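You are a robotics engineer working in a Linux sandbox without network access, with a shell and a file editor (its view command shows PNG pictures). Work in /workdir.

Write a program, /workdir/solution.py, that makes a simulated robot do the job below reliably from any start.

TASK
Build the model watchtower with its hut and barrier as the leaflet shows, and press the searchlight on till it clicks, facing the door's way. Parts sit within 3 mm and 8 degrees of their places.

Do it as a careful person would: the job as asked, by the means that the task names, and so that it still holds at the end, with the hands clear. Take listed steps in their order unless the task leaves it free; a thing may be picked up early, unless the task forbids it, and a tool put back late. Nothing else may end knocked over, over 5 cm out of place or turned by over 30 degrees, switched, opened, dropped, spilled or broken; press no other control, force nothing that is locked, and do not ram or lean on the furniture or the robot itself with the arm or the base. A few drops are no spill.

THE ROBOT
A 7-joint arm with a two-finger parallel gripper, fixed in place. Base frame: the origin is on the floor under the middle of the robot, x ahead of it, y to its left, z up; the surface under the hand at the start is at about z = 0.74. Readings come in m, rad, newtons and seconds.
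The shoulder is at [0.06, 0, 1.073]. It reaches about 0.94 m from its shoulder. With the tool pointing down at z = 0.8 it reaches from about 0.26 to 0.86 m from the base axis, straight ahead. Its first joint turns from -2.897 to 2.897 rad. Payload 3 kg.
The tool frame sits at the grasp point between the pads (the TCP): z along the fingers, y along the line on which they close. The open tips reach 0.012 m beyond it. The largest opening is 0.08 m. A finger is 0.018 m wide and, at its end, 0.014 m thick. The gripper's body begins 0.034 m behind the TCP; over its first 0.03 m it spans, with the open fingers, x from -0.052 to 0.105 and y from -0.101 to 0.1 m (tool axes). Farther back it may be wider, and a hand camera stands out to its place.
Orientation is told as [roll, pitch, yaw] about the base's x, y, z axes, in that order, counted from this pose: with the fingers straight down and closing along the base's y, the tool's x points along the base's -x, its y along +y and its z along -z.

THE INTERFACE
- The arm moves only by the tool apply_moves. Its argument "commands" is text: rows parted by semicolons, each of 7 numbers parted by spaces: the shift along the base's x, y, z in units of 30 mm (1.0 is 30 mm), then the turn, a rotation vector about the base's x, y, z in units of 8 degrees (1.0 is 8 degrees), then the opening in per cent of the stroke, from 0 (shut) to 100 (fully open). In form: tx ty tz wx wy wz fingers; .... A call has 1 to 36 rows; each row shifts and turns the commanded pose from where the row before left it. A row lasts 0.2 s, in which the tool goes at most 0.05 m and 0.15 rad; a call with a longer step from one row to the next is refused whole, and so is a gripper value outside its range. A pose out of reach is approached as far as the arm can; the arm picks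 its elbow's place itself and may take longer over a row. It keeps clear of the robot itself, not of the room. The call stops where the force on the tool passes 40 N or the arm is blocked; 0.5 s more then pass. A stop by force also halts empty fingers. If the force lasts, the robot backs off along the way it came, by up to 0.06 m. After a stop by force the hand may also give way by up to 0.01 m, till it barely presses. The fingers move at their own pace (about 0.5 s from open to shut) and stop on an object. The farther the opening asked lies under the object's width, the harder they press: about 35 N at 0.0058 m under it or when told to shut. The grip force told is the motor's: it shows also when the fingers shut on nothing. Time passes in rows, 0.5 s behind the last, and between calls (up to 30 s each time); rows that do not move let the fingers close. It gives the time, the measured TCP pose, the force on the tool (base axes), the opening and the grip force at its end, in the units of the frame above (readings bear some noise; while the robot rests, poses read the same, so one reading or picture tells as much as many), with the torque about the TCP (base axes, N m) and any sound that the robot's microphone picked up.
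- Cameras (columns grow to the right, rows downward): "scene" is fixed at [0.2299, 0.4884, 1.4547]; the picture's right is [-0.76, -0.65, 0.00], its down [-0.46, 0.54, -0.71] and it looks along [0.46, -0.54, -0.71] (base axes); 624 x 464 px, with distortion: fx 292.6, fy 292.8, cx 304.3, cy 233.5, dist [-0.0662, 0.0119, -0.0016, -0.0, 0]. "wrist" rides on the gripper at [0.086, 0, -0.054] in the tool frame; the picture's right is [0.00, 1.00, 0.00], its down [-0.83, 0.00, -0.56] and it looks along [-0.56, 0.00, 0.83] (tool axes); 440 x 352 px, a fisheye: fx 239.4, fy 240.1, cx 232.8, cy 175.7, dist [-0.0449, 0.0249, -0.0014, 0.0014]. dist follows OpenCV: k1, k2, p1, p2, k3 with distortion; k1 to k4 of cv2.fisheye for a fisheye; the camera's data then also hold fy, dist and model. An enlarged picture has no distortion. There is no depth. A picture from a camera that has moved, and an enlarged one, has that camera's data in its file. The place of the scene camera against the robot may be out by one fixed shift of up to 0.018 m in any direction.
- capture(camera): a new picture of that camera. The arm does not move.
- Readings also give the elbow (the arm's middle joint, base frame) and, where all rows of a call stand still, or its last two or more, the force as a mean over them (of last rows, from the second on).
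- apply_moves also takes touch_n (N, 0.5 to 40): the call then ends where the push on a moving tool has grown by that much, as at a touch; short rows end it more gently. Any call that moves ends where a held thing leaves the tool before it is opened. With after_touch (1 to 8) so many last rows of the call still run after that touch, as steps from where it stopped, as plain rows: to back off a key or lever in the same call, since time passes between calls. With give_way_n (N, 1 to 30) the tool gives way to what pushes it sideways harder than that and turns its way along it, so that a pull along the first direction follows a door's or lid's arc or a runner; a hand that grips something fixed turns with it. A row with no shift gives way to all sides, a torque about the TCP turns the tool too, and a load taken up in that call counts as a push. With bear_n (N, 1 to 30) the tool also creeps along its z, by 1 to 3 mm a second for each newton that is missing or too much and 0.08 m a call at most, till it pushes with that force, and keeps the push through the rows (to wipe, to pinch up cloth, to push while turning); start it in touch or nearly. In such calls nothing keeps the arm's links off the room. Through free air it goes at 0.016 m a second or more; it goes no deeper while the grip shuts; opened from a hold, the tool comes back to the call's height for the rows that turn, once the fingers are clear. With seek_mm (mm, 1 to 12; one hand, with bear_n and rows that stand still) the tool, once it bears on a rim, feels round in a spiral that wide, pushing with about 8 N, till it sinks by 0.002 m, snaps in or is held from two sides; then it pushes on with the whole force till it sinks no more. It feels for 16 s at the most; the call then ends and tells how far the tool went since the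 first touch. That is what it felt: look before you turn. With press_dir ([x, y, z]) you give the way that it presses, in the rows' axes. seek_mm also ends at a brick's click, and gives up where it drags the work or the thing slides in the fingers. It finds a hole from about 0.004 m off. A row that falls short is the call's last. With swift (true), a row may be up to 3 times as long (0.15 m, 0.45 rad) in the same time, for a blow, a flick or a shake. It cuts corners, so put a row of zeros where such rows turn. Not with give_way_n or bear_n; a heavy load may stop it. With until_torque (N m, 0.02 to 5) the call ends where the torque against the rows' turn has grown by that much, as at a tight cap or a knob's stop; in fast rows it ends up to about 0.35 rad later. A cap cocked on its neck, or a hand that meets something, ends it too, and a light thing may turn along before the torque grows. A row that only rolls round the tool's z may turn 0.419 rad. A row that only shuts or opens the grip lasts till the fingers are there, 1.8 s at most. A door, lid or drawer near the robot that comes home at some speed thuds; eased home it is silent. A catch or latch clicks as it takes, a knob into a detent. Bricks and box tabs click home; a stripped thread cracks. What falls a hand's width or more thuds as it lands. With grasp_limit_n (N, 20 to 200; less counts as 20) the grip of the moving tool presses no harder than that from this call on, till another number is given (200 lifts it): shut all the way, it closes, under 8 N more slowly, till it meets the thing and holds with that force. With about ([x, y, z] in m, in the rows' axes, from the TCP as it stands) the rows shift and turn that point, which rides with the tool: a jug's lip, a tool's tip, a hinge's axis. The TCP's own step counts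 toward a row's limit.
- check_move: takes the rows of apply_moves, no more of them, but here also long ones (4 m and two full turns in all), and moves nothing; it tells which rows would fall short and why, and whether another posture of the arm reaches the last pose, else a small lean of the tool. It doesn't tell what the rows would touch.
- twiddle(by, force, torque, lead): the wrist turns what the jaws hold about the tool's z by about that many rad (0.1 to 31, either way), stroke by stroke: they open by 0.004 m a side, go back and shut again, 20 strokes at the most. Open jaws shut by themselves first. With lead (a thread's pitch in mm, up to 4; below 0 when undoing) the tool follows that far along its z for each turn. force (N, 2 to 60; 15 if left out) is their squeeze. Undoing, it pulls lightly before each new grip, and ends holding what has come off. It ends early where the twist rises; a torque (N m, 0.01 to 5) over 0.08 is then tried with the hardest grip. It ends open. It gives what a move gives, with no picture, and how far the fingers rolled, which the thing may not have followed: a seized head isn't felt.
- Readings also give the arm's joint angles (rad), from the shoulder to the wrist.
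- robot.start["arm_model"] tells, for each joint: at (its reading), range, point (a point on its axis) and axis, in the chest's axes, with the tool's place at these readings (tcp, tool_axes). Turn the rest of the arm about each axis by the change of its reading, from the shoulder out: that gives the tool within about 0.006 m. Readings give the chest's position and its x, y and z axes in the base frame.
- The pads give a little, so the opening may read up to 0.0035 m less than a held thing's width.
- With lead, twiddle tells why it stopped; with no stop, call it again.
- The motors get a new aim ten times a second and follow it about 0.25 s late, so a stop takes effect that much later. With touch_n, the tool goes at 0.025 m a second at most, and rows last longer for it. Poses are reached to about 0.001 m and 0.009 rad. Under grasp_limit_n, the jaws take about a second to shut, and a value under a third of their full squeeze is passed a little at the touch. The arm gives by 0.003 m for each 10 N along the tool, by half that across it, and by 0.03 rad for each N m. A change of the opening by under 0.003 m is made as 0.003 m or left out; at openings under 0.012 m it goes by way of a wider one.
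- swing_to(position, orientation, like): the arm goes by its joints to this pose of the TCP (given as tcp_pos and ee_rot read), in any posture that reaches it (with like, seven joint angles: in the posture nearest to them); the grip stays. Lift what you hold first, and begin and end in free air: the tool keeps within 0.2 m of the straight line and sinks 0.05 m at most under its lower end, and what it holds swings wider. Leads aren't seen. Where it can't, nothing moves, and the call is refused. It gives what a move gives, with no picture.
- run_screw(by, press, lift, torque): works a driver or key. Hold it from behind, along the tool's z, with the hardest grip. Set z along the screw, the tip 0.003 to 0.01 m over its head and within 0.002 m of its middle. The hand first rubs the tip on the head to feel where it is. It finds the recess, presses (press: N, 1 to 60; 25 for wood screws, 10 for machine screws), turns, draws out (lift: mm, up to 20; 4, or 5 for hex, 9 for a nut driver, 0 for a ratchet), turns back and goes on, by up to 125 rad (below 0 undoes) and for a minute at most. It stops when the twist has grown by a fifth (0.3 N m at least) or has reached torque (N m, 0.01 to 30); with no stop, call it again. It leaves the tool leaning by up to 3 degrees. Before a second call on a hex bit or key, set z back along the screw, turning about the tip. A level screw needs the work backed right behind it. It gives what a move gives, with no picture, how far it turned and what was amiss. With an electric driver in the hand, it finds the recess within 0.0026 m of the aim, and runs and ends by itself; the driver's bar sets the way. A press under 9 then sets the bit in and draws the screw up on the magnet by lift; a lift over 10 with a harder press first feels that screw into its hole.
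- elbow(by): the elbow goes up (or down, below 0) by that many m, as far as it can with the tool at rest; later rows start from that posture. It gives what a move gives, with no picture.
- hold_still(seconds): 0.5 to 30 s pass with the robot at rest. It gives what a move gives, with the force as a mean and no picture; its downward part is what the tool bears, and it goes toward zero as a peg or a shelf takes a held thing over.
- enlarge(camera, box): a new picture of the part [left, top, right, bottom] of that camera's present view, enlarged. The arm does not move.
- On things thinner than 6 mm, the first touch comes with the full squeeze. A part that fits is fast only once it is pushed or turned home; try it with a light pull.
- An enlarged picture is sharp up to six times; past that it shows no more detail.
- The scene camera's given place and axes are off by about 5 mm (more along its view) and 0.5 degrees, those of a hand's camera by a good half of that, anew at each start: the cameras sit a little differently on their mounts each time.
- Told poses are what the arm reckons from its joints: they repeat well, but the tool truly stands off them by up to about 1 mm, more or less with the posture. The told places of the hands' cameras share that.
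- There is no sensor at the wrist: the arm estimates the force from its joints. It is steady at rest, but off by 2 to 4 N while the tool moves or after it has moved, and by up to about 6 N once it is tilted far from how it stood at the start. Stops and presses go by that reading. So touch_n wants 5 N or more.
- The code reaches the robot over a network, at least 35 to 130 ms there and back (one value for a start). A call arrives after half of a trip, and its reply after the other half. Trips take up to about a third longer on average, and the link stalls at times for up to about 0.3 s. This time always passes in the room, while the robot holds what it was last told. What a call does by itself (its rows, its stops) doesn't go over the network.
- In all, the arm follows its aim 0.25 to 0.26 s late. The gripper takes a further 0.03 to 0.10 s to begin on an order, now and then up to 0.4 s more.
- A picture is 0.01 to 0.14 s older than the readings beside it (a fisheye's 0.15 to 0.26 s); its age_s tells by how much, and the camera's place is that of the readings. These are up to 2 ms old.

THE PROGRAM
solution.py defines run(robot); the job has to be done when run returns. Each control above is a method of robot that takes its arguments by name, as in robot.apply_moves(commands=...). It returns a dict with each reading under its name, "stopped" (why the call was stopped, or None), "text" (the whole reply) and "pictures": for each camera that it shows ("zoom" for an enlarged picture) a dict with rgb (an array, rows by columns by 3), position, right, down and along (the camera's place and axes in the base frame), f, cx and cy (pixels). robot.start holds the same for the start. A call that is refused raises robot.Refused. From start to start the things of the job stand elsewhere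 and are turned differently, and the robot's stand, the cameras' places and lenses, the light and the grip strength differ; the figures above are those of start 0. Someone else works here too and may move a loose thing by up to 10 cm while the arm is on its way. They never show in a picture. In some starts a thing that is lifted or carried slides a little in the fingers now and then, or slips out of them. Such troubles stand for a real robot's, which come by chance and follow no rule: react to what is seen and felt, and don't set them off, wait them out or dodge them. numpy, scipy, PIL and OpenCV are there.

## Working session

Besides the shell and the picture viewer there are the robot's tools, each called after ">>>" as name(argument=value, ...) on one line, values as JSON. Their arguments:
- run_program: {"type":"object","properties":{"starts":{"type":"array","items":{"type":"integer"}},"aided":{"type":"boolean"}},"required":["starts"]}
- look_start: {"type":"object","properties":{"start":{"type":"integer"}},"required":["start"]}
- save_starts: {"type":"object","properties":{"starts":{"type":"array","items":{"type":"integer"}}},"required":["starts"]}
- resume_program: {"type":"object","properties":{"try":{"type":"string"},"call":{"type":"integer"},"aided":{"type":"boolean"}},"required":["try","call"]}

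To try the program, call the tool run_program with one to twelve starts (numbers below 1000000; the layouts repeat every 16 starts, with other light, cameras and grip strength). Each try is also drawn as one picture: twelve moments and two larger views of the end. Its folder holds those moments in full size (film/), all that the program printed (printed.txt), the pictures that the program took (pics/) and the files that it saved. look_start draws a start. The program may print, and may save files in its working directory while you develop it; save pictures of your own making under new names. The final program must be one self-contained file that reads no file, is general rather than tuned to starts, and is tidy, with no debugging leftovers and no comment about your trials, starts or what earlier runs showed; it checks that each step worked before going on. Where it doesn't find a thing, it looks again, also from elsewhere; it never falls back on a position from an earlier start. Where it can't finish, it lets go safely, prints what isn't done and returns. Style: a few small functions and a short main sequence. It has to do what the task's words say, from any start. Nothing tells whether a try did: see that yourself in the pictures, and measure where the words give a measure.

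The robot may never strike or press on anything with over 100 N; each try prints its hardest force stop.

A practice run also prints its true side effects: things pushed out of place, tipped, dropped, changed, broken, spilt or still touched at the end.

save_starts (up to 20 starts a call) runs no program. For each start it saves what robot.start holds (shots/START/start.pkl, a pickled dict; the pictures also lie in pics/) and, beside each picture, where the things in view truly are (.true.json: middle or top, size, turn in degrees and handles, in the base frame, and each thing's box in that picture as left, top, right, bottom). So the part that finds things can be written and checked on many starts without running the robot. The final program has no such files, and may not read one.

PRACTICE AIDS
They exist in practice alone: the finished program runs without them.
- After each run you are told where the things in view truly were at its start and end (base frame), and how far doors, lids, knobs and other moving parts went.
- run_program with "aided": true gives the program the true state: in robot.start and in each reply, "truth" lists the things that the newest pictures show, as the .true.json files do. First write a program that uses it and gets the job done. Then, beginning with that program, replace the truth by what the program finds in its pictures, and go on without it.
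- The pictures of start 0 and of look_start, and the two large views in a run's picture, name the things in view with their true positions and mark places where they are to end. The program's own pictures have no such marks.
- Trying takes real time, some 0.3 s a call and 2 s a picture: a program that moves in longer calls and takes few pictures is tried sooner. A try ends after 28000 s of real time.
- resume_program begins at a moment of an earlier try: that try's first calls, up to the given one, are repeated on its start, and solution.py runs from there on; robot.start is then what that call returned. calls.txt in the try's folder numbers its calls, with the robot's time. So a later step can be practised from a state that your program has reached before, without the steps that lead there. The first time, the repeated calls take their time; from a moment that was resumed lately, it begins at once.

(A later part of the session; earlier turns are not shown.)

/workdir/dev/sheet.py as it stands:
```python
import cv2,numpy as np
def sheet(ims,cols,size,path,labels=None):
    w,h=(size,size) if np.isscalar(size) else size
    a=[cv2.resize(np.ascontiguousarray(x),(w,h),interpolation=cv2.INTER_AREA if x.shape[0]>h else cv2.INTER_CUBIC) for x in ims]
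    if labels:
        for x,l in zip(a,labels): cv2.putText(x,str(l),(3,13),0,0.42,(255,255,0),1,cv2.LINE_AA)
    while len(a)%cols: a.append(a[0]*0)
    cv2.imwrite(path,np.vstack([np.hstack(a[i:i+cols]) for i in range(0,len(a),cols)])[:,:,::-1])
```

```bash
cd /workdir && cat src/5_*.py src/6_*.py
```

```text
# ---------------------------------------------------------------- the bench: where things are, and ways round them

FOLD = np.array([0, -1, 0, 0.6, 0, 0, 0])


def cloud_of(poses, without=None):
    """Points on things, each with the extra room to be left round it."""
    extra = {LEAFLET: 8 * MM, WALL: 10 * MM, SCENE_CAMERA: 20 * MM}
    return np.vstack([np.c_[carry(pose, part.shape.cloud), np.full(len(part.shape.cloud), extra.get(part, 0))]
                      for part, pose in poses.items() if part is not without])


class Bench:
    """What is known of the scene, with moves and looks that respect it."""

    def __init__(self, robot):
        self.arm = Arm(robot)
        self.poses = {SCENE_CAMERA: frame(robot.start["pictures"]["scene"]["position"])}
        self.built, self.lost = [BASE], {}
        self.held, self.grasp, self.span = None, None, 0
        self.mount = np.eye(4)
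        self.tabletop, self.surveys = [], 0
        self.failures = collections.Counter()

    @property
    def floor(self):
        """The height above which nothing unseen can stand."""
        return TABLE + (0.075 if LEAFLET in self.poses else 0.28)

    def middle(self, part):
        return carry(self.poses[part], part.shape.middle)

    def seat(self, part):
        return self.poses[part.under] @ part.seat

    def lose(self, part, place):
        """Notes that a part must be looked for anew, beginning at this place."""
        self.poses.pop(part, None)
        self.lost[part] = place

    def load(self, tool):
        return [(self.held.shape, tool @ inverse(self.grasp))] if self.held else []

    def lowest(self, tool):
        return min(carry(pose, shape.corners)[:, 2].min() for shape, pose in hand(tool, STROKE) + self.load(tool))

    def slack(self, bodies, cloud, joints=None, fingers=1):
        """Room (m) left round (shape, pose) bodies and, given its joints, the arm, beyond what they need.

        Spare room round the fingers is multiplied by the given factor.
        """
        least = 0.05
        for shape, pose in bodies:
            lowest = carry(pose, shape.corners)[:, 2].min()
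            near = cloud[cloud[:, 2] > lowest - 0.05]
            near = near[np.sum((near[:, :3] - carry(pose, shape.middle)) ** 2, axis=1) < (shape.radius + 0.05) ** 2]
            gaps = -shape.depth(carry(inverse(pose), near[:, :3])) - near[:, 3] if len(near) else [1]
            room = min(np.min(gaps), lowest - TABLE) - (4 * MM if shape is PALM else 1.5 * MM)
            least = min(least, room * (fingers if shape is FINGER and room > 0 else 1))
        if joints is not None:
            balls = self.arm.link_balls(joints)
            high = cloud[cloud[:, 2] > balls[:, 2].min() - 0.13]
            if len(high):
                least = min(least, (cdist(balls, high[:, :3]) - high[:, 3]).min() - 0.075)
        return least

    def rooms_between(self, first, last, cloud):
        """The room round the arm, the hand and its load along the joints' straight line, and the poses on it."""
        line = np.linspace(first, last, int(np.abs(last - first).max() / 0.04) + 2)
        tools, opening = self.arm.chain(line)[2], max(self.arm.width, self.arm.opening)
        return [self.slack(hand(tool, opening) + self.load(tool), cloud, q) for tool, q in zip(tools, line)], tools

    def lifted(self, tool, height, inward):
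        """The tool raised till all of the hand is above a height, and drawn toward the robot by a share of that."""
        rise = max(0, height - self.lowest(tool))
        return frame((*(-inward * rise * unit(tool[:2, 3])), rise)) @ tool

    def crossing_clear(self, stations, cloud):
        for first, last in zip(stations, stations[1:]):
            rooms, tools = self.rooms_between(first, last, cloud)
            if min(rooms) < 0.012 or min(map(self.lowest, tools)) < self.floor - 0.012:
                return False
        return True

    def way_to(self, goal, posture):
        """Poses over the start and the goal, as low as leaves the way clear, and joint angles between; or None."""
        cloud, ends = cloud_of(self.poses), [self.arm.joints, posture]
        for fold, height, inward in itertools.product((0, 0.35, 0.7), np.arange(self.floor, 1.2, 0.045), (0, 0.6)):
            tools = [self.lifted(tool, height, inward) for tool in (self.arm.tool, goal)]
            stations, ease = self.arm.solve(tools, ends)
            if fold:
                stations = np.insert(stations, 1, (stations + fold * FOLD).clip(*(self.arm.limits + [0.1, -0.1]).T), axis=0)
            if ease.min() > -0.5 and self.crossing_clear(stations, cloud):
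                legs = [self.rooms_between(low, high, cloud)[0] for low, high in zip(ends, stations[[0, -1]])]
                if all(min(leg) > min(leg[0] - MM, 0) for leg in legs):
                    return tools, stations
        return None

    def travel(self, goal, posture, way=None):
        """Up, across by the joints, and down to the goal."""
        way = way or self.way_to(goal, posture)
        if way is None:
            raise Trouble("there is no clear way for the arm")
        (above_start, above_goal), stations = way
        if apart(self.arm.tool, above_start)[0] > MM:
            self.move([above_start])
        stages = np.vstack([np.linspace(first, last, int(np.abs(last - first).max() / 1.2) + 2)[1:]
                            for first, last in zip(stations, stations[1:])])
        for pose, joints in zip([*self.arm.chain(stages)[2][:-1], above_goal], stages):
            self.check(self.arm.swing(pose, joints))
        if apart(above_goal, goal)[0] > MM:
            self.move([goal])

    def move(self, poses, **options):
        self.check(self.arm.follow(poses, **options))

    def check(self, stopped=None):
        if self.held and self.arm.width < self.span - 6 * MM:
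            part, self.held = self.held, None
            self.lose(part, self.arm.tool[:3, 3])
            raise Trouble(f"the {part.name} left the fingers")
        if stopped:
            raise Trouble(f"the arm stopped: {stopped}")

    def screens(self, eye, point, radius):
        """The known things that may stand between an eye and the ball about a point."""
        return [(part.shape, pose) for part, pose in self.poses.items()
                if np.linalg.norm(np.cross(self.middle(part) - eye, unit(point - eye))) < part.shape.radius + 1.5 * radius]

    def snap(self, point, radius):
        """A view of the ball about a point from where the hand is."""
        tool = self.arm.tool
        screens = hand(tool, self.arm.width) + self.load(tool) + self.screens((tool @ CAMERA)[:3, 3], point, radius)
        return View(self.arm.picture(point, radius), self.mount, screens)

    def viewpoints(self, point, side, distance, slant, target):
        """Reachable, clear tool poses and postures that see the point, the ones nearest to the wish first."""
        lead = 6 * DEG
        sight = carry(CAMERA, [0, -np.sin(lead), np.cos(lead)]) - CAMERA[:3, 3]
        wishes = sorted(itertools.product(np.arange(-180, 180, 20), (0, -12, 12, -24, 24), (1, 1.25, 1.6)),
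                        key=lambda wish: abs(wish[0]) / 30 + abs(wish[1]) / 15 + 4 * (wish[2] - 1))
        tools = []
        for turn, more, farther in wishes:
            tool = spin(side + turn * DEG) @ frame(turn=(0, 34 * DEG - lead - slant - more * DEG, 0)) @ DOWN
            tools.append(frame(point - carry(tool, CAMERA[:3, 3] + sight * distance * farther)) @ tool)
        cloud, (joints, ease) = cloud_of(self.poses), self.arm.postures(tools, twists=[0])
        probes = point + 12 * MM * np.vstack([np.eye(3), -np.eye(3)[:2]])
        for tool, posture in itertools.compress(zip(tools, joints), ease > 0.05):
            eye = (tool @ CAMERA)[:3, 3]
            hidden = any(part.shape.hides(carry(inverse(pose), probes), carry(inverse(pose), eye)).any()
                         for part, pose in self.poses.items() if target not in (part, ANYTHING))
            if self.lowest(tool) > self.floor and not hidden and self.slack(hand(tool, STROKE), cloud, posture) > 0.015:
                yield tool, posture

    def look(self, point, radius, side=None, distance=0.28, slant=40 * DEG, target=None):
        """Goes to see the point, looking toward the bearing side if it can; gives a list of one view or none."""
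        side = bearing(point) if side is None else side
        for tool, posture in itertools.islice(self.viewpoints(point, side, distance, slant, target), 5):
            way = self.way_to(tool, posture)
            if way:
                self.travel(tool, posture, way)
                return [self.snap(point, radius)]
        return []


# ---------------------------------------------------------------- choosing grasps

Grasps = collections.namedtuple("Grasps", "tools spans costs families")
Carry = collections.namedtuple("Carry", "grasp span family goal taking leaving postures final", defaults=[False])
PAD = np.array([(x, 0, z) for x in np.linspace(-8, 8, 9) for z in np.linspace(-7, 11, 10)]) * MM
HAND_CORNERS = np.vstack([carry(pose, shape.corners) for shape, pose in hand(np.eye(4), 0.05)])
BACK, LIFT = 0.06, 0.04


def backed(tool, distance=BACK):
    return tool @ frame((0, 0, -distance))


@functools.cache
def grasps_of(part):
    """Tool poses in the part's axes whose pads sit well; those of a family differ only by a shift."""
    found, families = [], itertools.count()
    for axis, (low, high), rectangles in part.grips:
        faces = np.array(rectangles) * MM
        least, most = faces[..., 0].min(0), faces[..., 1].max(0)
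        step = np.clip((most - least).min() / 12, 1.5 * MM, 4 * MM)
        places = np.array([(least[0] / 2 + most[0] / 2 + across * step, height) for across in range(-7, 8)
                           for height in np.arange(least[1] - 6 * MM, most[1] + 10 * MM, step)])
        for sign, tilt in itertools.product((0, np.pi), np.arange(-180, 180, 10) * DEG):
            facing, family = spin((axis - 1) * np.pi / 2 + sign) @ frame(turn=(0, tilt, 0)) @ DOWN, next(families)
            pads = (places[:, None] + np.delete(carry(facing, PAD), axis, axis=1))[:, :, None]
            shares = ((pads >= faces[..., 0]) & (pads <= faces[..., 1])).all(3).any(2).mean(1)
            for place, share in zip(places, shares / shares.max()):
                cost = 3 * (1 - share) ** 2 + 100 * abs(place[0]) + 15 * abs(place[1] - 0.7 * most[1])
                if share > 0.3 and cost < 3:
                    tool = facing.copy()
                    tool[:3, 3] = np.insert(place, axis, (low + high) / 2 * MM)
                    found.append((tool, (high - low) * MM, cost, family))
    return Grasps(*map(np.array, zip(*sorted(found, key=lambda grasp: grasp[2]))))


class Site:
    """A pose of a part, and what it costs to take it or leave it there with each of the wanted grasps."""

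    def __init__(self, bench, part, pose, others, wanted=True):
        self.bench, self.pose, self.grasps = bench, pose, grasps_of(part)
        self.cloud = np.vstack([others, np.pad(carry(pose, part.shape.cloud), ((0, 0), (0, 1)))])
        self.tools = pose @ self.grasps.tools
        self.strain, self.joints = np.full(len(self.tools), np.inf), np.zeros((len(self.tools), 7))
        self.tried = {}
        ups = self.tools[:, 2]
        usable = wanted & ((ups[:, :3] @ HAND_CORNERS.T).min(1) + ups[:, 3] > TABLE + 1.6 * MM) & (ups[:, 2] < 0.01)
        if usable.any():
            numbers, firsts, family = np.unique(self.grasps.families[usable], return_index=True, return_inverse=True)
            tools = self.tools[usable][firsts]
            joints, ease = bench.arm.postures(tools)
            for near in (backed(tools), raised(tools, LIFT)):
                ease = np.minimum(ease, bench.arm.solve(near, joints)[1] + 0.1)
            strain = 1.5 * np.arccos(-tools[:, 2, 2].clip(-1, 1)) ** 2 + 8 * np.maximum(0, 0.25 - ease) + 0.5 * np.abs(joints[:, 2])
            strain += [bench.failures[part, number] for number in numbers]
            self.strain[usable], self.joints[usable] = np.where(ease > 0.02, strain, np.inf)[family], joints[family]

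    def room(self, index, opening):
        """The least room at a grasp and on the ways to it and from it."""
        tool = self.tools[index]
        room = self.bench.slack(hand(tool, opening), self.cloud, self.joints[index], fingers=4)
        for near in (backed(tool, BACK / 3), backed(tool, BACK * 2 / 3), backed(tool), raised(tool, LIFT / 2)):
            if room > 0:
                room = min(room, self.bench.slack(hand(near, opening), self.cloud, fingers=4))
        return room

    def squeeze(self, index):
        """The cost of cramped room at a grasp, and the opening to use. Near grasps that must fail too are struck off."""
        if index not in self.tried:
            self.tried[index] = np.inf, 0
            for more, cost in ((6 * MM, 2), (10 * MM, 0.5), (16 * MM, 0)):
                opening = self.grasps.spans[index] + more
                room = self.room(index, opening)
                if room <= 0:
                    break
                self.tried[index] = min(self.tried[index], (cost + 3 * max(0, 1 - room / (10 * MM)), opening))
            if self.tried[index][0] == np.inf:
                near = np.linalg.norm(self.tools[:, :3, 3] - self.tools[index, :3, 3], axis=1) <= -room
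                self.strain[near & (self.grasps.families == self.grasps.families[index])] = np.inf
        return self.tried[index]


def best_carry(source, targets, thrift=0.5):
    """A cheap grasp that serves both at the source and at one of the targets, or None."""
    grasps = source.grasps
    costs = np.array([grasps.costs + source.strain + target.strain
                      + 0.1 * np.abs(source.joints - target.joints).max(1) for target in targets])
    least, best = np.inf, None
    for number, index in zip(*np.unravel_index(np.argsort(costs, axis=None), costs.shape)):
        cost, target = costs[number, index], targets[number]
        if cost == np.inf or best and cost >= least - thrift:
            break
        if source.strain[index] + target.strain[index] < np.inf and cost + target.squeeze(index)[0] < least:
            (here, taking), (there, leaving) = source.squeeze(index), target.squeeze(index)
            if cost + here + there < least:
                least = cost + here + there
                best = Carry(grasps.tools[index], grasps.spans[index], grasps.families[index], target.pose,
                             taking, leaving, (source.joints[index], target.joints[index]))
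    return best


def usable(site):
    return best_carry(site, [site], np.inf) is not None


def poses_at_step(bench, part):
    """Where things will be when it is this part's turn."""
    poses = dict(bench.poses)
    for earlier in STEPS[:STEPS.index(part)]:
        if earlier not in bench.built:
            poses[earlier] = poses[earlier.under] @ earlier.seat
    return poses


def free_places(bench, part):
    """Bare places on the table, handy for the arm, as fresh views show them."""
    side = bearing(bench.middle(BASE))
    things = cloud_of({other: pose for other, pose in bench.poses.items() if other not in (part, WALL, SCENE_CAMERA)})
    rim = ConvexHull(bench.tabletop, qhull_options="QJ").equations
    grid = np.array([(x, y, 0) for x in np.arange(-0.2, 0.21, 0.02) for y in np.arange(-0.2, 0.21, 0.02)])
    tiles = [carry(spin(side + turn), (0.56, 0, TABLE)) for turn in (0, -0.45, 0.45)]
    for tile in sorted(tiles, key=lambda tile: np.linalg.norm(tile - np.mean(bench.tabletop, axis=0) @ np.eye(2, 3))):
        for view in bench.look(tile, 0.21, distance=0.4, slant=18 * DEG, target=ANYTHING):
            edges, places = unrest(view)[1], tile + grid
            bare = np.all([plain_share(view, edges, places, radius)[0] > 0.95 for radius in (0.01, 0.03, 0.05)], axis=0)
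            places = places[bare & ((places[:, :2] @ rim[:, :2].T + rim[:, 2]).max(1) < 0.06)]
            rooms = cdist(places[:, :2], things[::5, :2]).min(1, initial=1)
            merits = np.minimum(rooms, 0.14) - 0.6 * np.abs(np.hypot(*places[:, :2].T) - 0.58)
            for _ in range(3):
                if len(places) and merits.max() > -1:
                    place = places[merits.argmax()]
                    merits[np.linalg.norm(places - place, axis=1) < 0.08] = -1
                    yield place


def stopover(bench, part, source, seats, later):
    """A carry to a free place from which the part can go to its seat, or at least lies more nearly upright."""
    now, upright = cloud_of(bench.poses, part), source.pose[2, 2]
    takeable, seatable = source.strain < np.inf, np.any([seat.strain < np.inf for seat in seats], axis=0)
    rests = sorted((same for rest in part.rests for same in part.alike(rest)[:4 if rest[2, 2] < 0.99 else 1]),
                   key=lambda rest: -rest[2, 2])
    places = []
    for place in free_places(bench, part):
        places.append(place)
        for rest, turn in itertools.product(rests, np.arange(0, 360, 30) * DEG):
            pose = frame(place) @ spin(bearing(place) + turn) @ rest
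            if rest[2, 2] > upright - 0.2 and best_carry(Site(bench, part, pose, later, seatable), seats, np.inf):
                plan = best_carry(source, [Site(bench, part, pose, now, takeable)])
                if plan:
                    return plan
    for rest, place in itertools.product(rests, places):
        if rest[2, 2] > upright - 0.2:
            turned = [frame(place) @ spin(turn) @ rest for turn in np.arange(0, 360, 60) * DEG]
            plan = best_carry(source, [Site(bench, part, pose, now, takeable) for pose in turned])
            if plan:
                return plan
    return None


def next_carry(bench, part):
    """The next carry of a part: to its seat if it is its turn and one grasp serves, else to a stopover."""
    poses = poses_at_step(bench, part)
    later, source = cloud_of(poses, part), Site(bench, part, bench.poses[part], cloud_of(bench.poses, part))
    fit_to_press = part is not LAMP or grasps_of(part).tools[:, 2, 2] < -np.cos(25 * DEG)
    seats = [Site(bench, part, pose, later, fit_to_press) for pose in part.alike(poses[part.under] @ part.seat)]
    direct = all(earlier in bench.built for earlier in STEPS[:STEPS.index(part)]) and best_carry(source, seats)
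    if direct:
        return direct._replace(final=True)
    return stopover(bench, part, source, seats, later) if usable(source) else None


def shut_in(bench, part):
    """Whether the model, once built up to this part's step, would keep the arm from the part."""
    return not usable(Site(bench, part, bench.poses[part], cloud_of(poses_at_step(bench, part), part)))
```

```bash
cd /workdir && cat src/7_*.py
```

```text
# ---------------------------------------------------------------- finding things

SURE = 0.58


def lawns(view):
    """Places in a view that may be the base's grass, the largest first."""
    pixels = np.dstack(np.meshgrid(*map(np.arange, view.size)))
    _, redness, yellowness = np.moveaxis(tints(view, pixels), -1, 0)
    grass = ((yellowness > 0.25) & (redness < 0.02)).astype(np.uint8)
    grass = cv2.morphologyEx(grass, cv2.MORPH_CLOSE, np.ones((7, 7)))
    _, _, sizes, middles = cv2.connectedComponentsWithStats(grass)
    places = view.on_level(middles, TABLE + 0.022)
    areas = sizes[:, cv2.CC_STAT_AREA] / np.array([view.scale(place) for place in places]) ** 2
    return [places[i] for i in np.argsort(-areas) if 0.002 < areas[i] < 0.05 and 0.3 < np.hypot(*places[i, :2]) < 1]


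def overviews(bench):
    """The scene camera's view, then wrist views from high up all along the table."""
    height, width = bench.arm.robot.start["pictures"]["scene"]["rgb"].shape[:2]
    yield View(bench.arm.robot.enlarge(camera="scene", box=[0, 0, width, height])["pictures"]["zoom"])
    for turn in (0, 35, -35, 70, -70):
        place = carry(spin(bearing(bench.arm.rest_tool[:, 3]) + turn * DEG), (0.62, 0, TABLE))
        yield from bench.look(place, 0.3, distance=0.45, slant=25 * DEG)


def find_base(bench):
    for view in overviews(bench):
        for place in lawns(view)[:3]:
            for near in bench.look(place, 0.18, distance=0.42, slant=25 * DEG):
                found = searched(BASE.shape, stances(BASE, BASE.rests[:1], 3 * DEG), near, place, 0.08, 4 * MM, 4)
                found = [fitted(BASE.shape, fitted(BASE.shape, pose, [near], FREE), [near], FREE) for pose in found]
                for pose in sorted(found, key=lambda pose: -match(BASE.shape, pose, [near])):
                    grass, road = (tint_of(BASE.shape, pose, [near], colour)[2] for colour in ("green", "grey"))
                    if match(BASE.shape, pose, [near]) > SURE and grass - road > 0.15:
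                        bench.poses[BASE] = levelled(raised(pose, TABLE - pose[2, 3]))
                        return
    raise Trouble("the base is not to be seen")


def find_leaflet(bench):
    """The leaflet stands behind the parts, and the wall behind it."""
    for turn in (0, -20, 20, -40, 40):
        side = bearing(bench.middle(BASE)) + turn * DEG
        place = carry(spin(side), (0.92, 0, TABLE + 0.13))
        facings = [spin(side + angle * DEG) @ frame((0, -0.07, TABLE)) for angle in range(-150, -29, 2)]
        for radius in (0.35, 0.12):
            for view in bench.look(place, 0.45, side, 0.6, 60 * DEG, ANYTHING):
                found = searched(LEAFLET.shape, facings, view, place, radius, 8 * MM, 4)
                pose = max((fitted(LEAFLET.shape, pose, [view], reaches=5 * REACHES) for pose in found),
                           key=lambda pose: evidence(LEAFLET.shape, pose, [view], 3 * MM))
                place = carry(pose, LEAFLET.shape.middle)
                confirmed, total = edge_support(LEAFLET.shape, pose, [view], 3 * MM)
                if confirmed > max(0.68 * total, 0.9):
                    bench.poses[LEAFLET] = bench.poses[WALL] = pose
                    return
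    raise Trouble("the leaflet is not to be seen")


def calibrate(bench):
    """Looks at the base from all sides to learn how the wrist camera sits on the hand."""
    place = bench.middle(BASE)
    views = [view for side, slant, distance in ((-100, 45, 0.26), (-45, 55, 0.28), (0, 35, 0.22), (50, 50, 0.26),
                                                (110, 40, 0.24), (170, 35, 0.26))
             for view in bench.look(place, 0.11, bearing(place) + side * DEG, distance, slant * DEG, BASE)]
    bench.mount, bench.poses[BASE] = mount_error(BASE.shape, bench.poses[BASE], views)


def door_of(part, pose, views):
    """The quarter turns of the pose that the door's colour in the views leaves possible."""
    turns = [pose @ spin(quarter * np.pi / 2) for quarter in range(4)]
    redness = np.array([tint_of(part.shape, turn, views, "red")[1] for turn in turns])
    return [turns[np.nanargmax(redness)]] if (redness > 0.3).any() else list(itertools.compress(turns, np.isnan(redness)))


def on_foot(pose):
    """Whether a part in this pose stands upright on the table."""
    return pose[2, 2] > 0.999 and pose[2, 3] < TABLE + 4 * MM


def grounded(part, pose):
    """The pose at the height of the table, if the part seems to lie on that."""
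    gap = carry(pose, part.shape.corners)[:, 2].min() - TABLE
    return raised(pose, -gap) if gap < 4 * MM else pose


def confirm(bench, part, pose, views):
    """Looks at a part from other sides, till its pose and its door's side are sure. Notes it and tells if they are."""
    place, views = carry(pose, part.shape.middle), list(views)
    side = bearing(place - views[0].eye)
    side -= np.copysign(100 * DEG, wrapped(side - bearing(place)))
    for _ in range(4):
        views += bench.look(place, part.shape.radius + 0.02, side, target=part)
        pose = fitted(part.shape, pose, views, LOOSE if on_foot(pose) else ASKEW)
        if match(part.shape, pose, views) < SURE:
            return False
        ways = door_of(part, pose, views) if part in (HUT, DOOR) else [pose]
        if len(ways) < 2:
            bench.poses.update({part: grounded(part, way) for way in ways})
            return bool(ways)
        side = min((bearing(way[:, 1]) for way in ways), key=lambda toward: abs(wrapped(toward - bearing(place))))
    return False


def inspect(bench, spot):
    """Finds out which loose part lies at a spot, if any."""
    loose = [part for part in STEPS if part not in bench.built]
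    for turn, slant in ((-45, 38), (45, 25)):
        for view in bench.look(spot, 0.08, bearing(spot) + turn * DEG, slant=slant * DEG):
            sightings = []
            for part in loose:
                rests = part.rests if part is LAMP or bench.surveys and part not in bench.poses else part.rests[:1]
                found = searched(part.shape, stances(part, rests, 6 * DEG), view, spot, 0.05, keep=1 + len(rests))
                sightings += [(part, fitted(part.shape, pose, [view])) for pose in found]
            for part, pose in sorted(sightings, key=lambda s: -evidence(s[0].shape, s[1], [view]))[:3]:
                known = part in bench.poses and apart(pose, bench.poses[part])[0] < 8 * MM
                if not known and evidence(part.shape, pose, [view]) > 0.02 and confirm(bench, part, pose, [view]):
                    return


def explained(bench, eye, spot):
    """Whether a known loose part lies on the ray from the eye through a spot."""
    beyond = spot + 0.05 * unit(spot - eye)
    return any(part.shape.hides(carry(inverse(pose), [beyond]), carry(inverse(pose), eye), 8 * MM)[0]
               for part, pose in bench.poses.items() if part in STEPS and part not in bench.built)


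def tiles_about(place):
    """Places to look down on, spreading out from a given one over the arm's reach."""
    tiles = [carry(spin(bearing(place) + step * 0.28 / reach), (reach, 0, TABLE + 0.01))
             for reach in (0.5, 0.78) for step in range(-2, 3)]
    return [np.r_[place[:2], TABLE + 0.01]] + sorted(tiles, key=lambda tile: np.linalg.norm(tile - place))


def spots_about(bench, place, turn):
    """Eyes and the spots they see where a part may lie, tile by tile; the doubtful ones come last."""
    later = []
    for tile in tiles_about(place):
        for view in bench.look(tile, 0.21, bearing(tile) + turn, 0.4, 18 * DEG + abs(turn) / 8, ANYTHING):
            likely, doubtful = lone_corners(view)
            later += [(view.eye, spot) for spot in doubtful]
            yield from ((view.eye, spot) for spot in likely)
    yield from sorted(later, key=lambda seen: np.linalg.norm(seen[1] - place))[:12]


def survey(bench, place, turn):
    """Searches the table from a place outward, with views turned so far, till all parts are known."""
    tried = []
    for eye, spot in spots_about(bench, place, turn):
        if all(np.linalg.norm(spot - other) > 0.02 for other in tried) and not explained(bench, eye, spot):
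            tried.append(spot)
            inspect(bench, spot)
            if all(part in bench.poses for part in STEPS):
                break
    bench.surveys += 1


def search_model(bench, part, turn):
    """Looks for a lost part askew on its own seat, and then on the base's top."""
    sites = [(bench.seat(part), part.rests[:1], 0.02)] if part.under in bench.built else []
    sites.append((raised(bench.poses[BASE], 22 * MM - part.peg_height), part.rests, 0.1))
    for site, rests, radius in sites:
        place = raised(site, part.peg_height)[:3, 3]
        for view in bench.look(place, radius + 0.04, bearing(place) + turn, 0.3, 35 * DEG, part.under):
            lying = [raised(stance, place[2] - TABLE) for stance in stances(part, rests, 8 * DEG)]
            found = [fitted(part.shape, pose, [view], ASKEW, reaches=np.r_[2 * REACHES[:4], REACHES])
                     for pose in searched(part.shape, lying, view, place, radius, 3 * MM, 8)]
            pose = max(found, key=lambda pose: evidence(part.shape, pose, [view]))
            note("seen", part, pose, pose, [view])
            if evidence(part.shape, pose, [view]) > 0.02 and confirm(bench, part, pose, [view]):
                return


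def find_lost(bench):
    """Looks for the parts whose poses are not known, from one side after another."""
    for turn in np.array([0, 80, -80]) * DEG:
        for part, place in list(bench.lost.items()):
            if part not in bench.poses and bench.surveys and np.linalg.norm((place - bench.middle(BASE))[:2]) < 0.2:
                search_model(bench, part, turn)
        missing = [part for part in bench.lost if part not in bench.poses]
        if missing:
            survey(bench, bench.lost[missing[0]], turn)
    bench.lost = {part: place for part, place in bench.lost.items() if part not in bench.poses}
    if len(bench.tabletop) < 3:
        bench.tabletop = [bench.middle(part)[:2] for part in STEPS + [BASE] if part in bench.poses]


def lies_at(bench, part, pose):
    """Whether a look from where the hand is, or else from the road's side, shows the part in this pose."""
    place, radius = carry(pose, part.shape.middle), part.shape.radius + 0.025
    looks = (bench.look(place, radius, bearing(bench.poses[BASE][:, 1]) + turn * DEG, 0.22, 50 * DEG, part)
             for turn in (0, 70, -70))
    for views in itertools.chain([[bench.snap(place, radius)]], looks):
        seen = fitted(part.shape, pose, views, FREE)
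        note("after", part, pose, seen, views)
        gap, turn = apart(seen, pose)
        if evidence(part.shape, seen, views) > 0.02 and gap < 4 * MM and turn < 5 * DEG:
            return True
    return False


def review(bench):
    """Finds the base anew and checks each part on it; those off their seats, and those above them, count as lost."""
    place = bench.middle(BASE)
    views = bench.look(place + (0, 0, 0.04), 0.2, bearing(bench.poses[BASE][:, 1]), 0.42, 40 * DEG, ANYTHING)
    if views:
        seen = relocated(BASE.shape, bench.poses[BASE], views, 0.11, turns=np.arange(-30, 31, 3) * DEG)
        note("seen", BASE, bench.poses[BASE], seen, views)
        if match(BASE.shape, seen, views) > 0.5 and apart(seen, bench.poses[BASE])[0] > 2 * MM:
            bench.poses[BASE] = levelled(raised(seen, TABLE - seen[2, 3]))
    for part in bench.built[1:]:
        bench.poses[part] = bench.seat(part)
    for part in bench.built[1:]:
        if part.under not in bench.built or not lies_at(bench, part, bench.poses[part]):
            bench.built.remove(part)
            bench.lose(part, bench.middle(part))
```

```bash
cd /workdir && cat src/8_*.py; cat dev/debug.py dev/resume.py dev/lib.py dev/ims.py dev/ed.py
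```

```text
# ---------------------------------------------------------------- taking and putting

IN_HAND = np.array([5 * MM, 1.5 * MM, 5 * MM, 1 * DEG, 8 * DEG, 1 * DEG])
STANDING = np.array([4 * MM, 4 * MM, 1.5 * MM, 0.3 * DEG, 0.3 * DEG, 4 * DEG])
FEELERS = np.array([(0, 0), (1.5, 0), (-1.5, 0), (0, 1.5), (0, -1.5), (3, 0), (-3, 0)]) * MM


def note(*words):
    pass


def approach(bench, tool, posture):
    """Travels to stand back from a tool pose, in the posture meant for it."""
    bench.travel(backed(tool), bench.arm.solve([backed(tool)], posture)[0][0])


def let_go(bench, opening):
    """Opens the fingers just enough and draws them back along their length."""
    bench.arm.set_fingers(opening)
    bench.held = None
    bench.move([backed(bench.arm.tool)], stride=0.015)
    bench.arm.set_fingers(STROKE)


def sight(bench, part, plan):
    """Looks at the part from close by; tells if it lies as the plan supposed."""
    pose = bench.poses[part]
    bench.arm.set_fingers(STROKE)
    approach(bench, pose @ plan.grasp, plan.postures[0])
    views = [bench.snap(bench.middle(part), part.shape.radius + 0.015)]
    tilting = 1 if on_foot(pose) else 8
    seen = relocated(part.shape, pose, views, 6 * MM, STANDING * [1, 1, 0.3, tilting, tilting, 1])
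    note("take", part, pose, seen, views)
    if match(part.shape, seen, views) < 0.5:
        bench.lose(part, bench.middle(part))
        raise Trouble(f"the {part.name} is not where it was")
    bench.poses[part] = grounded(part, seen)
    gap, turn = apart(seen, pose)
    return gap < 4 * MM and turn < 5 * DEG


def grip(bench, part, plan):
    """Goes in from the near look and shuts the fingers on the part."""
    arm, tool = bench.arm, bench.poses[part] @ plan.grasp
    arm.set_fingers(plan.taking)
    stopped = arm.follow([backed(tool, BACK * 0.75), tool], stride=5 * MM, touch_n=10)
    if not stopped:
        arm.set_fingers(plan.span - 0.01)
    note("grip", part, arm.width - plan.span, arm.state)
    if stopped or abs(arm.width - plan.span + MM) > 3 * MM:
        bench.lose(part, bench.middle(part))
        let_go(bench, max(plan.taking, arm.width + 6 * MM))
        raise Trouble(f"the fingers did not close on the {part.name}")
    bench.held, bench.grasp, bench.span = part, inverse(bench.poses.pop(part)) @ arm.tool, plan.span


def find_in_fingers(bench, view):
    """Learns how the held part sits in the fingers, unless it is hidden."""
    shape, tool = bench.held.shape, bench.arm.tool
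    guess = tool @ inverse(bench.grasp)
    seen = fitted(shape, guess, [view], IN_HAND, tool)
    if edge_support(shape, guess, [view])[1] > 0.06:
        if match(shape, seen, [view]) < 0.7:
            slides = [tool @ frame((x * MM, 0, z * MM), (0, turn * DEG, 0)) @ inverse(bench.grasp)
                      for x, z, turn in itertools.product((-5, 0, 5), (-5, 0, 5, 10), (-24, -12, 0, 12, 24))]
            seen = max([seen] + [fitted(shape, slid, [view], IN_HAND, tool) for slid in slides],
                       key=lambda pose: evidence(shape, pose, [view]) - 2 * apart(pose, guess)[0])
        note("held", bench.held, guess, seen, [view])
        if match(shape, seen, [view]) < 0.45:
            raise Trouble(f"the {bench.held.name} cannot be made out in the fingers")
        bench.grasp = inverse(seen) @ tool
        view.screens = [(other, seen if other is shape else pose) for other, pose in view.screens]


def line_up(bench, plan, goal, play):
    """Looks at the held part and at what it is to stand on; gives the goal as that picture shows it."""
    part = bench.held
    middle, below = carry(bench.arm.tool @ inverse(bench.grasp), part.shape.middle), carry(goal, (0, 0, -0.01))
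    view = bench.snap((middle + below) / 2, max(part.shape.radius, 0.04) + np.linalg.norm(middle - below) / 2)
    find_in_fingers(bench, view)
    if bench.slack(hand(plan.goal @ bench.grasp, plan.leaving), cloud_of(bench.poses)) < -3 * MM:
        raise Trouble(f"the {part.name} has slid too far in the fingers")
    if not plan.final:
        return goal
    link = inverse(bench.poses[part.under]) @ plan.goal
    seen = fitted(part.under.shape, goal @ inverse(link), [view], play)
    note("support", part.under, goal @ inverse(link), seen, [view])
    confirmed, total = edge_support(part.under.shape, seen, [view])
    if confirmed < 0.4 * total - 0.03:
        raise Trouble(f"the {part.under.name} is not where it was")
    return levelled(seen @ link) if confirmed > 0.1 else goal


def lower(bench, plan):
    """Brings the held part over its goal and sets it down, feeling for the peg; tells if it found that."""
    arm, part = bench.arm, bench.held
    hover = (part.peg_height if plan.final else 0) + 3 * MM
    force, entered, steps = (15, 6.5 * MM, 0.7 * FEELERS) if part is LAMP and plan.final else (10, 2.8 * MM, FEELERS)
    approach(bench, raised(plan.goal, hover) @ bench.grasp, plan.postures[1])
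    goal = line_up(bench, plan, plan.goal, STANDING)
    above = raised(goal, hover + 8 * MM) @ bench.grasp
    stopped = arm.follow([backed(above, 0.04), above, raised(above, -8 * MM)], stride=5 * MM, touch_n=12)
    bench.check()
    for step in [] if stopped else steps:
        goal = line_up(bench, plan, goal, STANDING / 3)
        along_sight = spin(bearing(goal[:3, 3] - carry(arm.tool, CAMERA[:3, 3])))
        tool = frame(carry(along_sight, (*step, 0))) @ goal @ bench.grasp
        note("aim", part, difference(arm.tool, raised(tool, hover)))
        stopped = arm.follow([raised(tool, hover - MM), raised(tool, -5 * MM)], stride=1.5 * MM, touch_n=force)
        note("down", part, stopped, difference(tool, arm.tool), arm.state)
        bench.check()
        height = arm.tool[2, 3] - tool[2, 3]
        if height < entered or not plan.final:
            return True
        bench.move([raised(arm.tool, max(hover - height, 2 * MM))])
        if height > hover - 0.5 * MM:
            break
    bench.move([raised(arm.tool, 5 * MM), backed(raised(arm.tool, 5 * MM))], stride=0.015)
    return False


def push_till_click(arm):
    """Pushes down, a little harder each time, till a click is heard or the push is firm; then eases off."""
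    unloaded, push = arm.state["contact_force"][2], 0
    for _ in range(12):
        if arm.clicked or push > 29:
            break
        arm.follow([raised(arm.tool, -2 * MM)], stride=MM)
        push = arm.state["contact_force"][2] - unloaded
        note("push", push, arm.tool[2, 3], arm.clicked)
    arm.follow([raised(arm.tool, max(push, 0) * 0.27 * MM)], stride=3 * MM)


def press(bench):
    """Presses on the searchlight, which sits on its pin, with the shut fingertips."""
    arm = bench.arm
    top = frame(carry(bench.poses[LAMP], (0, 0, 0.05))) @ spin(bearing(arm.tool[:, 1]) - np.pi / 2) @ DOWN
    arm.set_fingers(0)
    bench.move([raised(top, 0.025)])
    arm.follow([top], stride=2 * MM, touch_n=8)
    push_till_click(arm)
    bench.move([raised(top, 0.04)])
    arm.set_fingers(STROKE)


def put(bench, plan):
    """Sets the held part down at the plan's goal, lets go and checks how it lies."""
    arm, part = bench.arm, bench.held
    to_click, arm.clicked = part is LAMP and plan.final, False
    if not any(lower(bench, plan) for _ in range(3)):
        raise Trouble(f"the {part.name} does not go down")
    if to_click:
        push_till_click(arm)
    bench.poses[part] = bench.seat(part) if plan.final else plan.goal
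    let_go(bench, plan.leaving)
    if to_click and not arm.clicked:
        press(bench)
    if not lies_at(bench, part, bench.poses[part]) or to_click and not arm.clicked:
        bench.lose(part, bench.middle(part))
        raise Trouble(f"the {part.name} does not sit where it was put")
    if plan.final:
        bench.built.append(part)


def put_back(bench, tool, plan):
    """Sets the held part down where the tool took it or, failing that, right below the hand."""
    arm, part = bench.arm, bench.held
    try:
        approach(bench, raised(tool, 0.02), plan.postures[0])
        arm.follow([raised(tool, 0.02), raised(tool, -0.01)], stride=4 * MM, touch_n=10)
    except Trouble:
        arm.follow([raised(arm.tool, TABLE - arm.tool[2, 3])], stride=5 * MM, touch_n=8)
    bench.lose(part, arm.tool[:3, 3])
    let_go(bench, plan.taking)


def carry_out(bench, part, plan):
    """Takes the part and puts it as planned. Whatever happens, the hand ends empty."""
    if sight(bench, part, plan):
        grip(bench, part, plan)
        taken = bench.arm.tool
        try:
            bench.move([raised(taken, LIFT)], stride=0.02)
            put(bench, plan)
        finally:
            if bench.held:
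                put_back(bench, taken, plan)


# ---------------------------------------------------------------- the job

def candidates(bench):
    """Parts worth carrying now: those that the model would shut in, the one that is due, and then its neighbours."""
    due, *later = [part for part in STEPS if part not in bench.built]
    if due not in bench.poses:
        raise Trouble(f"the {due.name} is not to be seen")
    later = [part for part in later if part in bench.poses]
    yield from (part for part in later if shut_in(bench, part))
    yield due
    gaps = {part: np.linalg.norm(bench.middle(part) - bench.middle(due)) for part in later}
    yield from (part for part in sorted(later, key=gaps.get) if gaps[part] < 0.13)
    raise Trouble(f"no grasp reaches the {due.name}")


def advance(bench):
    """Finds what is lost, then carries one part once."""
    find_lost(bench)
    for part in candidates(bench):
        plan = next_carry(bench, part)
        note("plan", part, plan)
        if plan:
            bench.failures[part, plan.family] += 0.5
            carry_out(bench, part, plan)
            return


def build(bench):
    """Works till all parts sit, looking the model over after trouble near it and at the end."""
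    doubt, idle = False, 0
    while idle < 10:
        count = len(bench.built)
        try:
            if doubt or LAMP in bench.built:
                review(bench)
            doubt = False
            if len(bench.built) > len(STEPS):
                return
            advance(bench)
        except Trouble as trouble:
            note("TROUBLE", trouble)
            doubt = not any(np.linalg.norm((place - bench.middle(BASE))[:2]) > 0.2 for place in bench.lost.values())
        idle = 0 if len(bench.built) > count else idle + 1


def run(robot):
    bench = Bench(robot)
    find_base(bench)
    find_leaflet(bench)
    calibrate(bench)
    bench.lost = {part: bench.middle(BASE) for part in STEPS}
    find_lost(bench)
    note("survey", bench)
    build(bench)
# appended after the sources for practice runs: logs to log.txt and saves overlays
import sys as _sys, time as _time, pickle as _pickle, traceback as _tb
np.set_printoptions(suppress=True,linewidth=200,precision=1)
_IMS=[];_LAB=[];_B=[];_T={};_N=[0];_LOG=open('log.txt','w');_SUM=[];_VIEWS=[]
def _log(*w): print(*w,file=_LOG,flush=True)
def _draw(v,sh,pose):
    im=v.rgb.astype(np.uint8).copy(); _,px,al,ln=v.edges_of(sh,pose)
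    for p,a,l in zip(px,al,ln):
        if np.abs(p).max()<5000 and l<500: cv2.line(im,tuple(((p-a*l*.2)*16).astype(int)),tuple(((p+a*l*.2)*16).astype(int)),(0,255,255),1,cv2.LINE_AA,4)
    return cv2.imencode('.jpg',im)[1]
def _d(a,b):
    s,t=difference(a,b); return '%s %s'%(s/MM,t/DEG)
def _tr(p):
    t=_T.get(p.name); return '' if not t else 'T%s y%d t%d'%((np.array(t['centre'])*1000).astype(int),t['yaw'],t['tilt'])
def _state():
    b=_B[0]
    return dict(poses={p.name:q for p,q in b.poses.items()},mount=b.mount,built=[p.name for p in b.built],lost={p.name:q for p,q in b.lost.items()},tabletop=b.tabletop,held=b.held and b.held.name,grasp=b.grasp,span=b.span,joints=b.arm.joints)
_STATES={}
def note(tag,*w):
    b=_B[0]; pre='%d %.0fs %s'%(_N[0],b.arm.state['time'],tag)
    if tag in('take','held','support','after','seen'):
        p,a,s,V=w
        if not V: return _log(pre,p.name,'no view')
        c,t=edge_support(p.shape,s,V)
        _log(pre,p.name,_d(a,s),'m%.2f/%.2f'%(c/(t+.01),t),*((carry(s,p.shape.middle)/MM,_tr(p)) if tag!='held' else ())); _IMS.append(_draw(V[-1],p.shape,s)); _LAB.append('%d %s %s'%(_N[0],tag,p.name))
    elif tag=='plan':
        p,c=w; _STATES[_N[0]]=_state()
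        _log(pre,p.name,c and '%s grasp %s z%s x%s span%.0f open%.0f/%.0f goal%s up%.1f j3 %.1f/%.1f'%('FINAL' if c.final else 'STOP',c.grasp[:3,3]/MM,c.grasp[:3,2],c.grasp[:3,0],c.span/MM,c.taking/MM,c.leaving/MM,c.goal[:3,3]/MM,c.goal[2,2],c.postures[0][2],c.postures[1][2]),'cpu%.0f'%_time.process_time())
        if c and not c.final: _SUM.append('stop:'+p.name)
    elif tag=='grip': _log(pre,'%.1f'%(w[1]/MM),w[2]['gripper_force'],w[2]['contact_force'])
    elif tag=='aim': _log(pre,w[1][0]/MM,w[1][1]/DEG)
    elif tag=='down': _log(pre,'T' if 'asked' in str(w[1]) else str(w[1])[:40],w[2][0]/MM,w[2][1]/DEG,w[3]['contact_force'])
    elif tag=='survey':
        _log(pre,'mount',_d(np.eye(4),b.mount),'missing',[p.name for p in STEPS if p not in b.poses])
    else:
        _log(pre,*w)
        if tag=='TROUBLE':
            _SUM.append('#%d %s'%(_N[0],str(w[0])[:80])); _STATES[_N[0]]=_state()
            if sum(x[0]=='#' for x in _SUM)>=7: raise SystemError('dev limit')
_KNOWN={'stopped','text','time','tcp_pos','ee_rot','contact_force','torque','gripper_width','gripper_force','joint angles','elbow','chest position','chest axes','pictures','truth'}
class _Robot:
    def __init__(s,r): s.r=r; s.start=r.start; s.Refused=r.Refused
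    def __getattr__(s,n):
        f=getattr(s.r,n)
        def g(**k):
            _N[0]+=1
            try: out=f(**k)
            except s.Refused as e: _log('  #%d'%_N[0],n,'REFUSED',str(e)[:200],k,_B[0].arm.joints.tolist()); raise
            tr=out.get('truth') or []
            for t in (tr['things'] if isinstance(tr,dict) else tr): _T[t['name']]=t
            extra={k:v for k,v in out.items() if k not in _KNOWN and not any(x in k for x in ('times;','joints allow','mean force'))}
            extra={k:v for k,v in extra.items() if 'stop' not in k}; st=str(out.get('stopped'))
            if extra or st!='None' and 'as was asked' not in st: _log('  #%d'%_N[0],n,st[:90],extra or '')
            return out
        return g
_run=run; _init=Bench.__init__
def _new(self,robot): _init(self,robot); _B[:]=[self]
Bench.__init__=_new
def run(robot):
    t=_time.process_time()
    try: _run(_Robot(robot))
    except Exception: _log(_tb.format_exc()); _SUM.append('EXC '+_tb.format_exc()[-120:])
    finally:
        print('cpu %.0f'%(_time.process_time()-t),'built',len(_B[0].built)-1,_SUM)
        _STATES[_N[0]]=_state()
        _pickle.dump((_IMS,_LAB),open('ims.pkl','wb')); _pickle.dump(dict(states=_STATES,start=robot.start,truth=_T),open('states.pkl','wb'))

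def _resumed(robot):
    import glob
    name,call=open('/workdir/dev/resume.txt').read().split()[:2]
    d=_pickle.load(open(glob.glob('/workdir/runs/'+name+'*')[0]+'/states.pkl','rb')); s=d['states'][int(call)]
    r=_Robot(robot); now=r.start; r.start=d['start']; b=Bench(r); _N[0]=int(call)
    A={p.name:p for p in STEPS+[BASE,LEAFLET,WALL,SCENE_CAMERA]}
    b.arm.state=now; b.arm.opening=min(STROKE,b.arm.width+0.001) if not s['held'] else s['span']-0.01
    b.poses={A[n]:p for n,p in s['poses'].items()}; b.mount=s['mount']; b.built=[A[n] for n in s['built']]; b.lost={A[n]:p for n,p in s['lost'].items()}
    b.surveys=1; b.tabletop=s['tabletop']; b.held=s['held'] and A[s['held']]; b.grasp=s['grasp']; b.span=s['span']
    return b,d['start']
def run(robot):
    b,start=_resumed(robot)
    try: _go(b)
    except Exception: _log(_tb.format_exc()); _SUM.append('EXC '+_tb.format_exc()[-120:])
    finally:
        print('built',len(b.built)-1,_SUM)
        _STATES[_N[0]]=_state()
        _pickle.dump((_IMS,_LAB),open('ims.pkl','wb')); _pickle.dump(dict(states=_STATES,start=start,truth=_T),open('states.pkl','wb'))
def _go(b): build(b)
import glob,sys,os,pickle,json,time
sys.path.insert(0,'/workdir/dev')
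from sheet import sheet
for _f in sorted(glob.glob('/workdir/src/*.py')): exec(compile(open(_f).read(),_f,'exec'))
ALL={p.name:p for p in [BASE,LEAFLET]+STEPS}
def true_pose(t):
    p=ALL[t['name']]
    if p is LEAFLET: return frame(t['centre'][:2]+[TABLE])@spin(t['yaw']*DEG)@frame((0,-p.shape.middle[1],0))
    if t['tilt']>30: return frame(t['centre'])@spin(t['yaw']*DEG)@frame(turn=(0,-np.pi/2,0))@frame(-p.shape.middle)
    return frame(t['centre'][:2]+[TABLE if t['foot_top_z'][0]<0.742 else t['foot_top_z'][0]])@spin(t['yaw']*DEG)@frame(-p.shape.middle*[1,1,0])
def truth_of(i):
    T={}
    for c in ['scene','wrist']:
        for t in json.load(open(f'/workdir/shots/{i%16}/pics/000_{c}.true.json'))['things']: T[t['name']]=t
    return T
def draw(v,items,k=1,col=(0,255,255)):
    im=cv2.resize(v.rgb.astype(np.uint8),None,fx=k,fy=k,interpolation=cv2.INTER_CUBIC)
    for sh,pose in items:
        _,px,al,ln=v.edges_of(sh,pose,screened=sh not in (PALM,FINGER))
        for p,a,l in zip(px,al,ln):
            if np.abs(p).max()<5000 and l<500: cv2.line(im,tuple((((p-a*l*.2+.5)*k-.5)*16).astype(int)),tuple((((p+a*l*.2+.5)*k-.5)*16).astype(int)),col,1,cv2.LINE_AA,4)
    return im

def run_dir(name): return sorted(glob.glob('/workdir/runs/'+name+'*'))[0]
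def run_states(name): return pickle.load(open(run_dir(name)+'/states.pkl','rb'))
def run_views(name,mount=None):
    out={}
    if mount is None: mount=list(run_states(name)['states'].values())[-1]['mount']
    for f in sorted(glob.glob(run_dir(name)+'/pics/*zoom.png')):
        j=json.load(open(f[:-4]+'.json')); out[int(os.path.basename(f).split('_')[0])]=(f,j,mount)
    return out
def load_view(e):
    f,j,mount=e; p={k:np.array(v) if isinstance(v,list) else v for k,v in j.items()}; p['rgb']=cv2.imread(f)[:,:,::-1]
    return View(p,mount)
def bench_at(name,call=None):
    d=run_states(name); s=d['states'][call or max(d['states'])]
    class R: start=d['start']
    b=Bench(R); A={p.name:p for p in STEPS+[BASE,LEAFLET,WALL,SCENE_CAMERA]}
    b.poses={A[n]:p for n,p in s['poses'].items()}; b.mount=s['mount']; b.built=[A[n] for n in s['built']]; b.lost={A[n]:p for n,p in s['lost'].items()}
    b.tabletop=s['tabletop']; b.held=s['held'] and A[s['held']]; b.grasp=s['grasp']; b.span=s['span']
    t=b.arm.chain(s['joints'][None])[2][0]
    b.arm.state=dict(b.arm.state,**{'joint angles':s['joints'],'tcp_pos':t[:3,3],'ee_rot':Rotation.from_matrix((t@DOWN)[:3,:3]).as_euler('xyz'),'gripper_width':s['span'] if s['held'] else .08})
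    if s['held']: b.arm.opening=s['span']-.01
    return b
np.set_printoptions(suppress=True,linewidth=200,precision=2)
import sys,pickle,glob
sys.path.insert(0,'/workdir/dev')
from sheet import sheet
d=sorted(glob.glob('/workdir/runs/'+sys.argv[1]+'*'))[0]
I,L=pickle.load(open(d+'/ims.pkl','rb'))
import cv2; I=[cv2.imdecode(x,1) for x in I]
sel=[i for i,l in enumerate(L) if len(sys.argv)<3 or any(k in l for k in sys.argv[2].split(','))]
if len(sys.argv)>3: sel=sel[eval('slice(%s)'%sys.argv[3])]
n=len(sel); cols=min(n,6 if n>12 else 4 if n>6 else 3)
sheet([I[i] for i in sel],cols,min(450,1500//cols),'/workdir/tmp_ims.png',[L[i] for i in sel])
print(n)
def sub(p,a,b):
    p='/workdir/src/'+p; s=open(p).read(); assert a in s,(p,a); open(p,'w').write(s.replace(a,b))
def between(p,a,b,new):
    p='/workdir/src/'+p; s=open(p).read(); i=s.index(a); j=s.index(b,i) if b else len(s); open(p,'w').write(s[:i]+new+s[j:])
```

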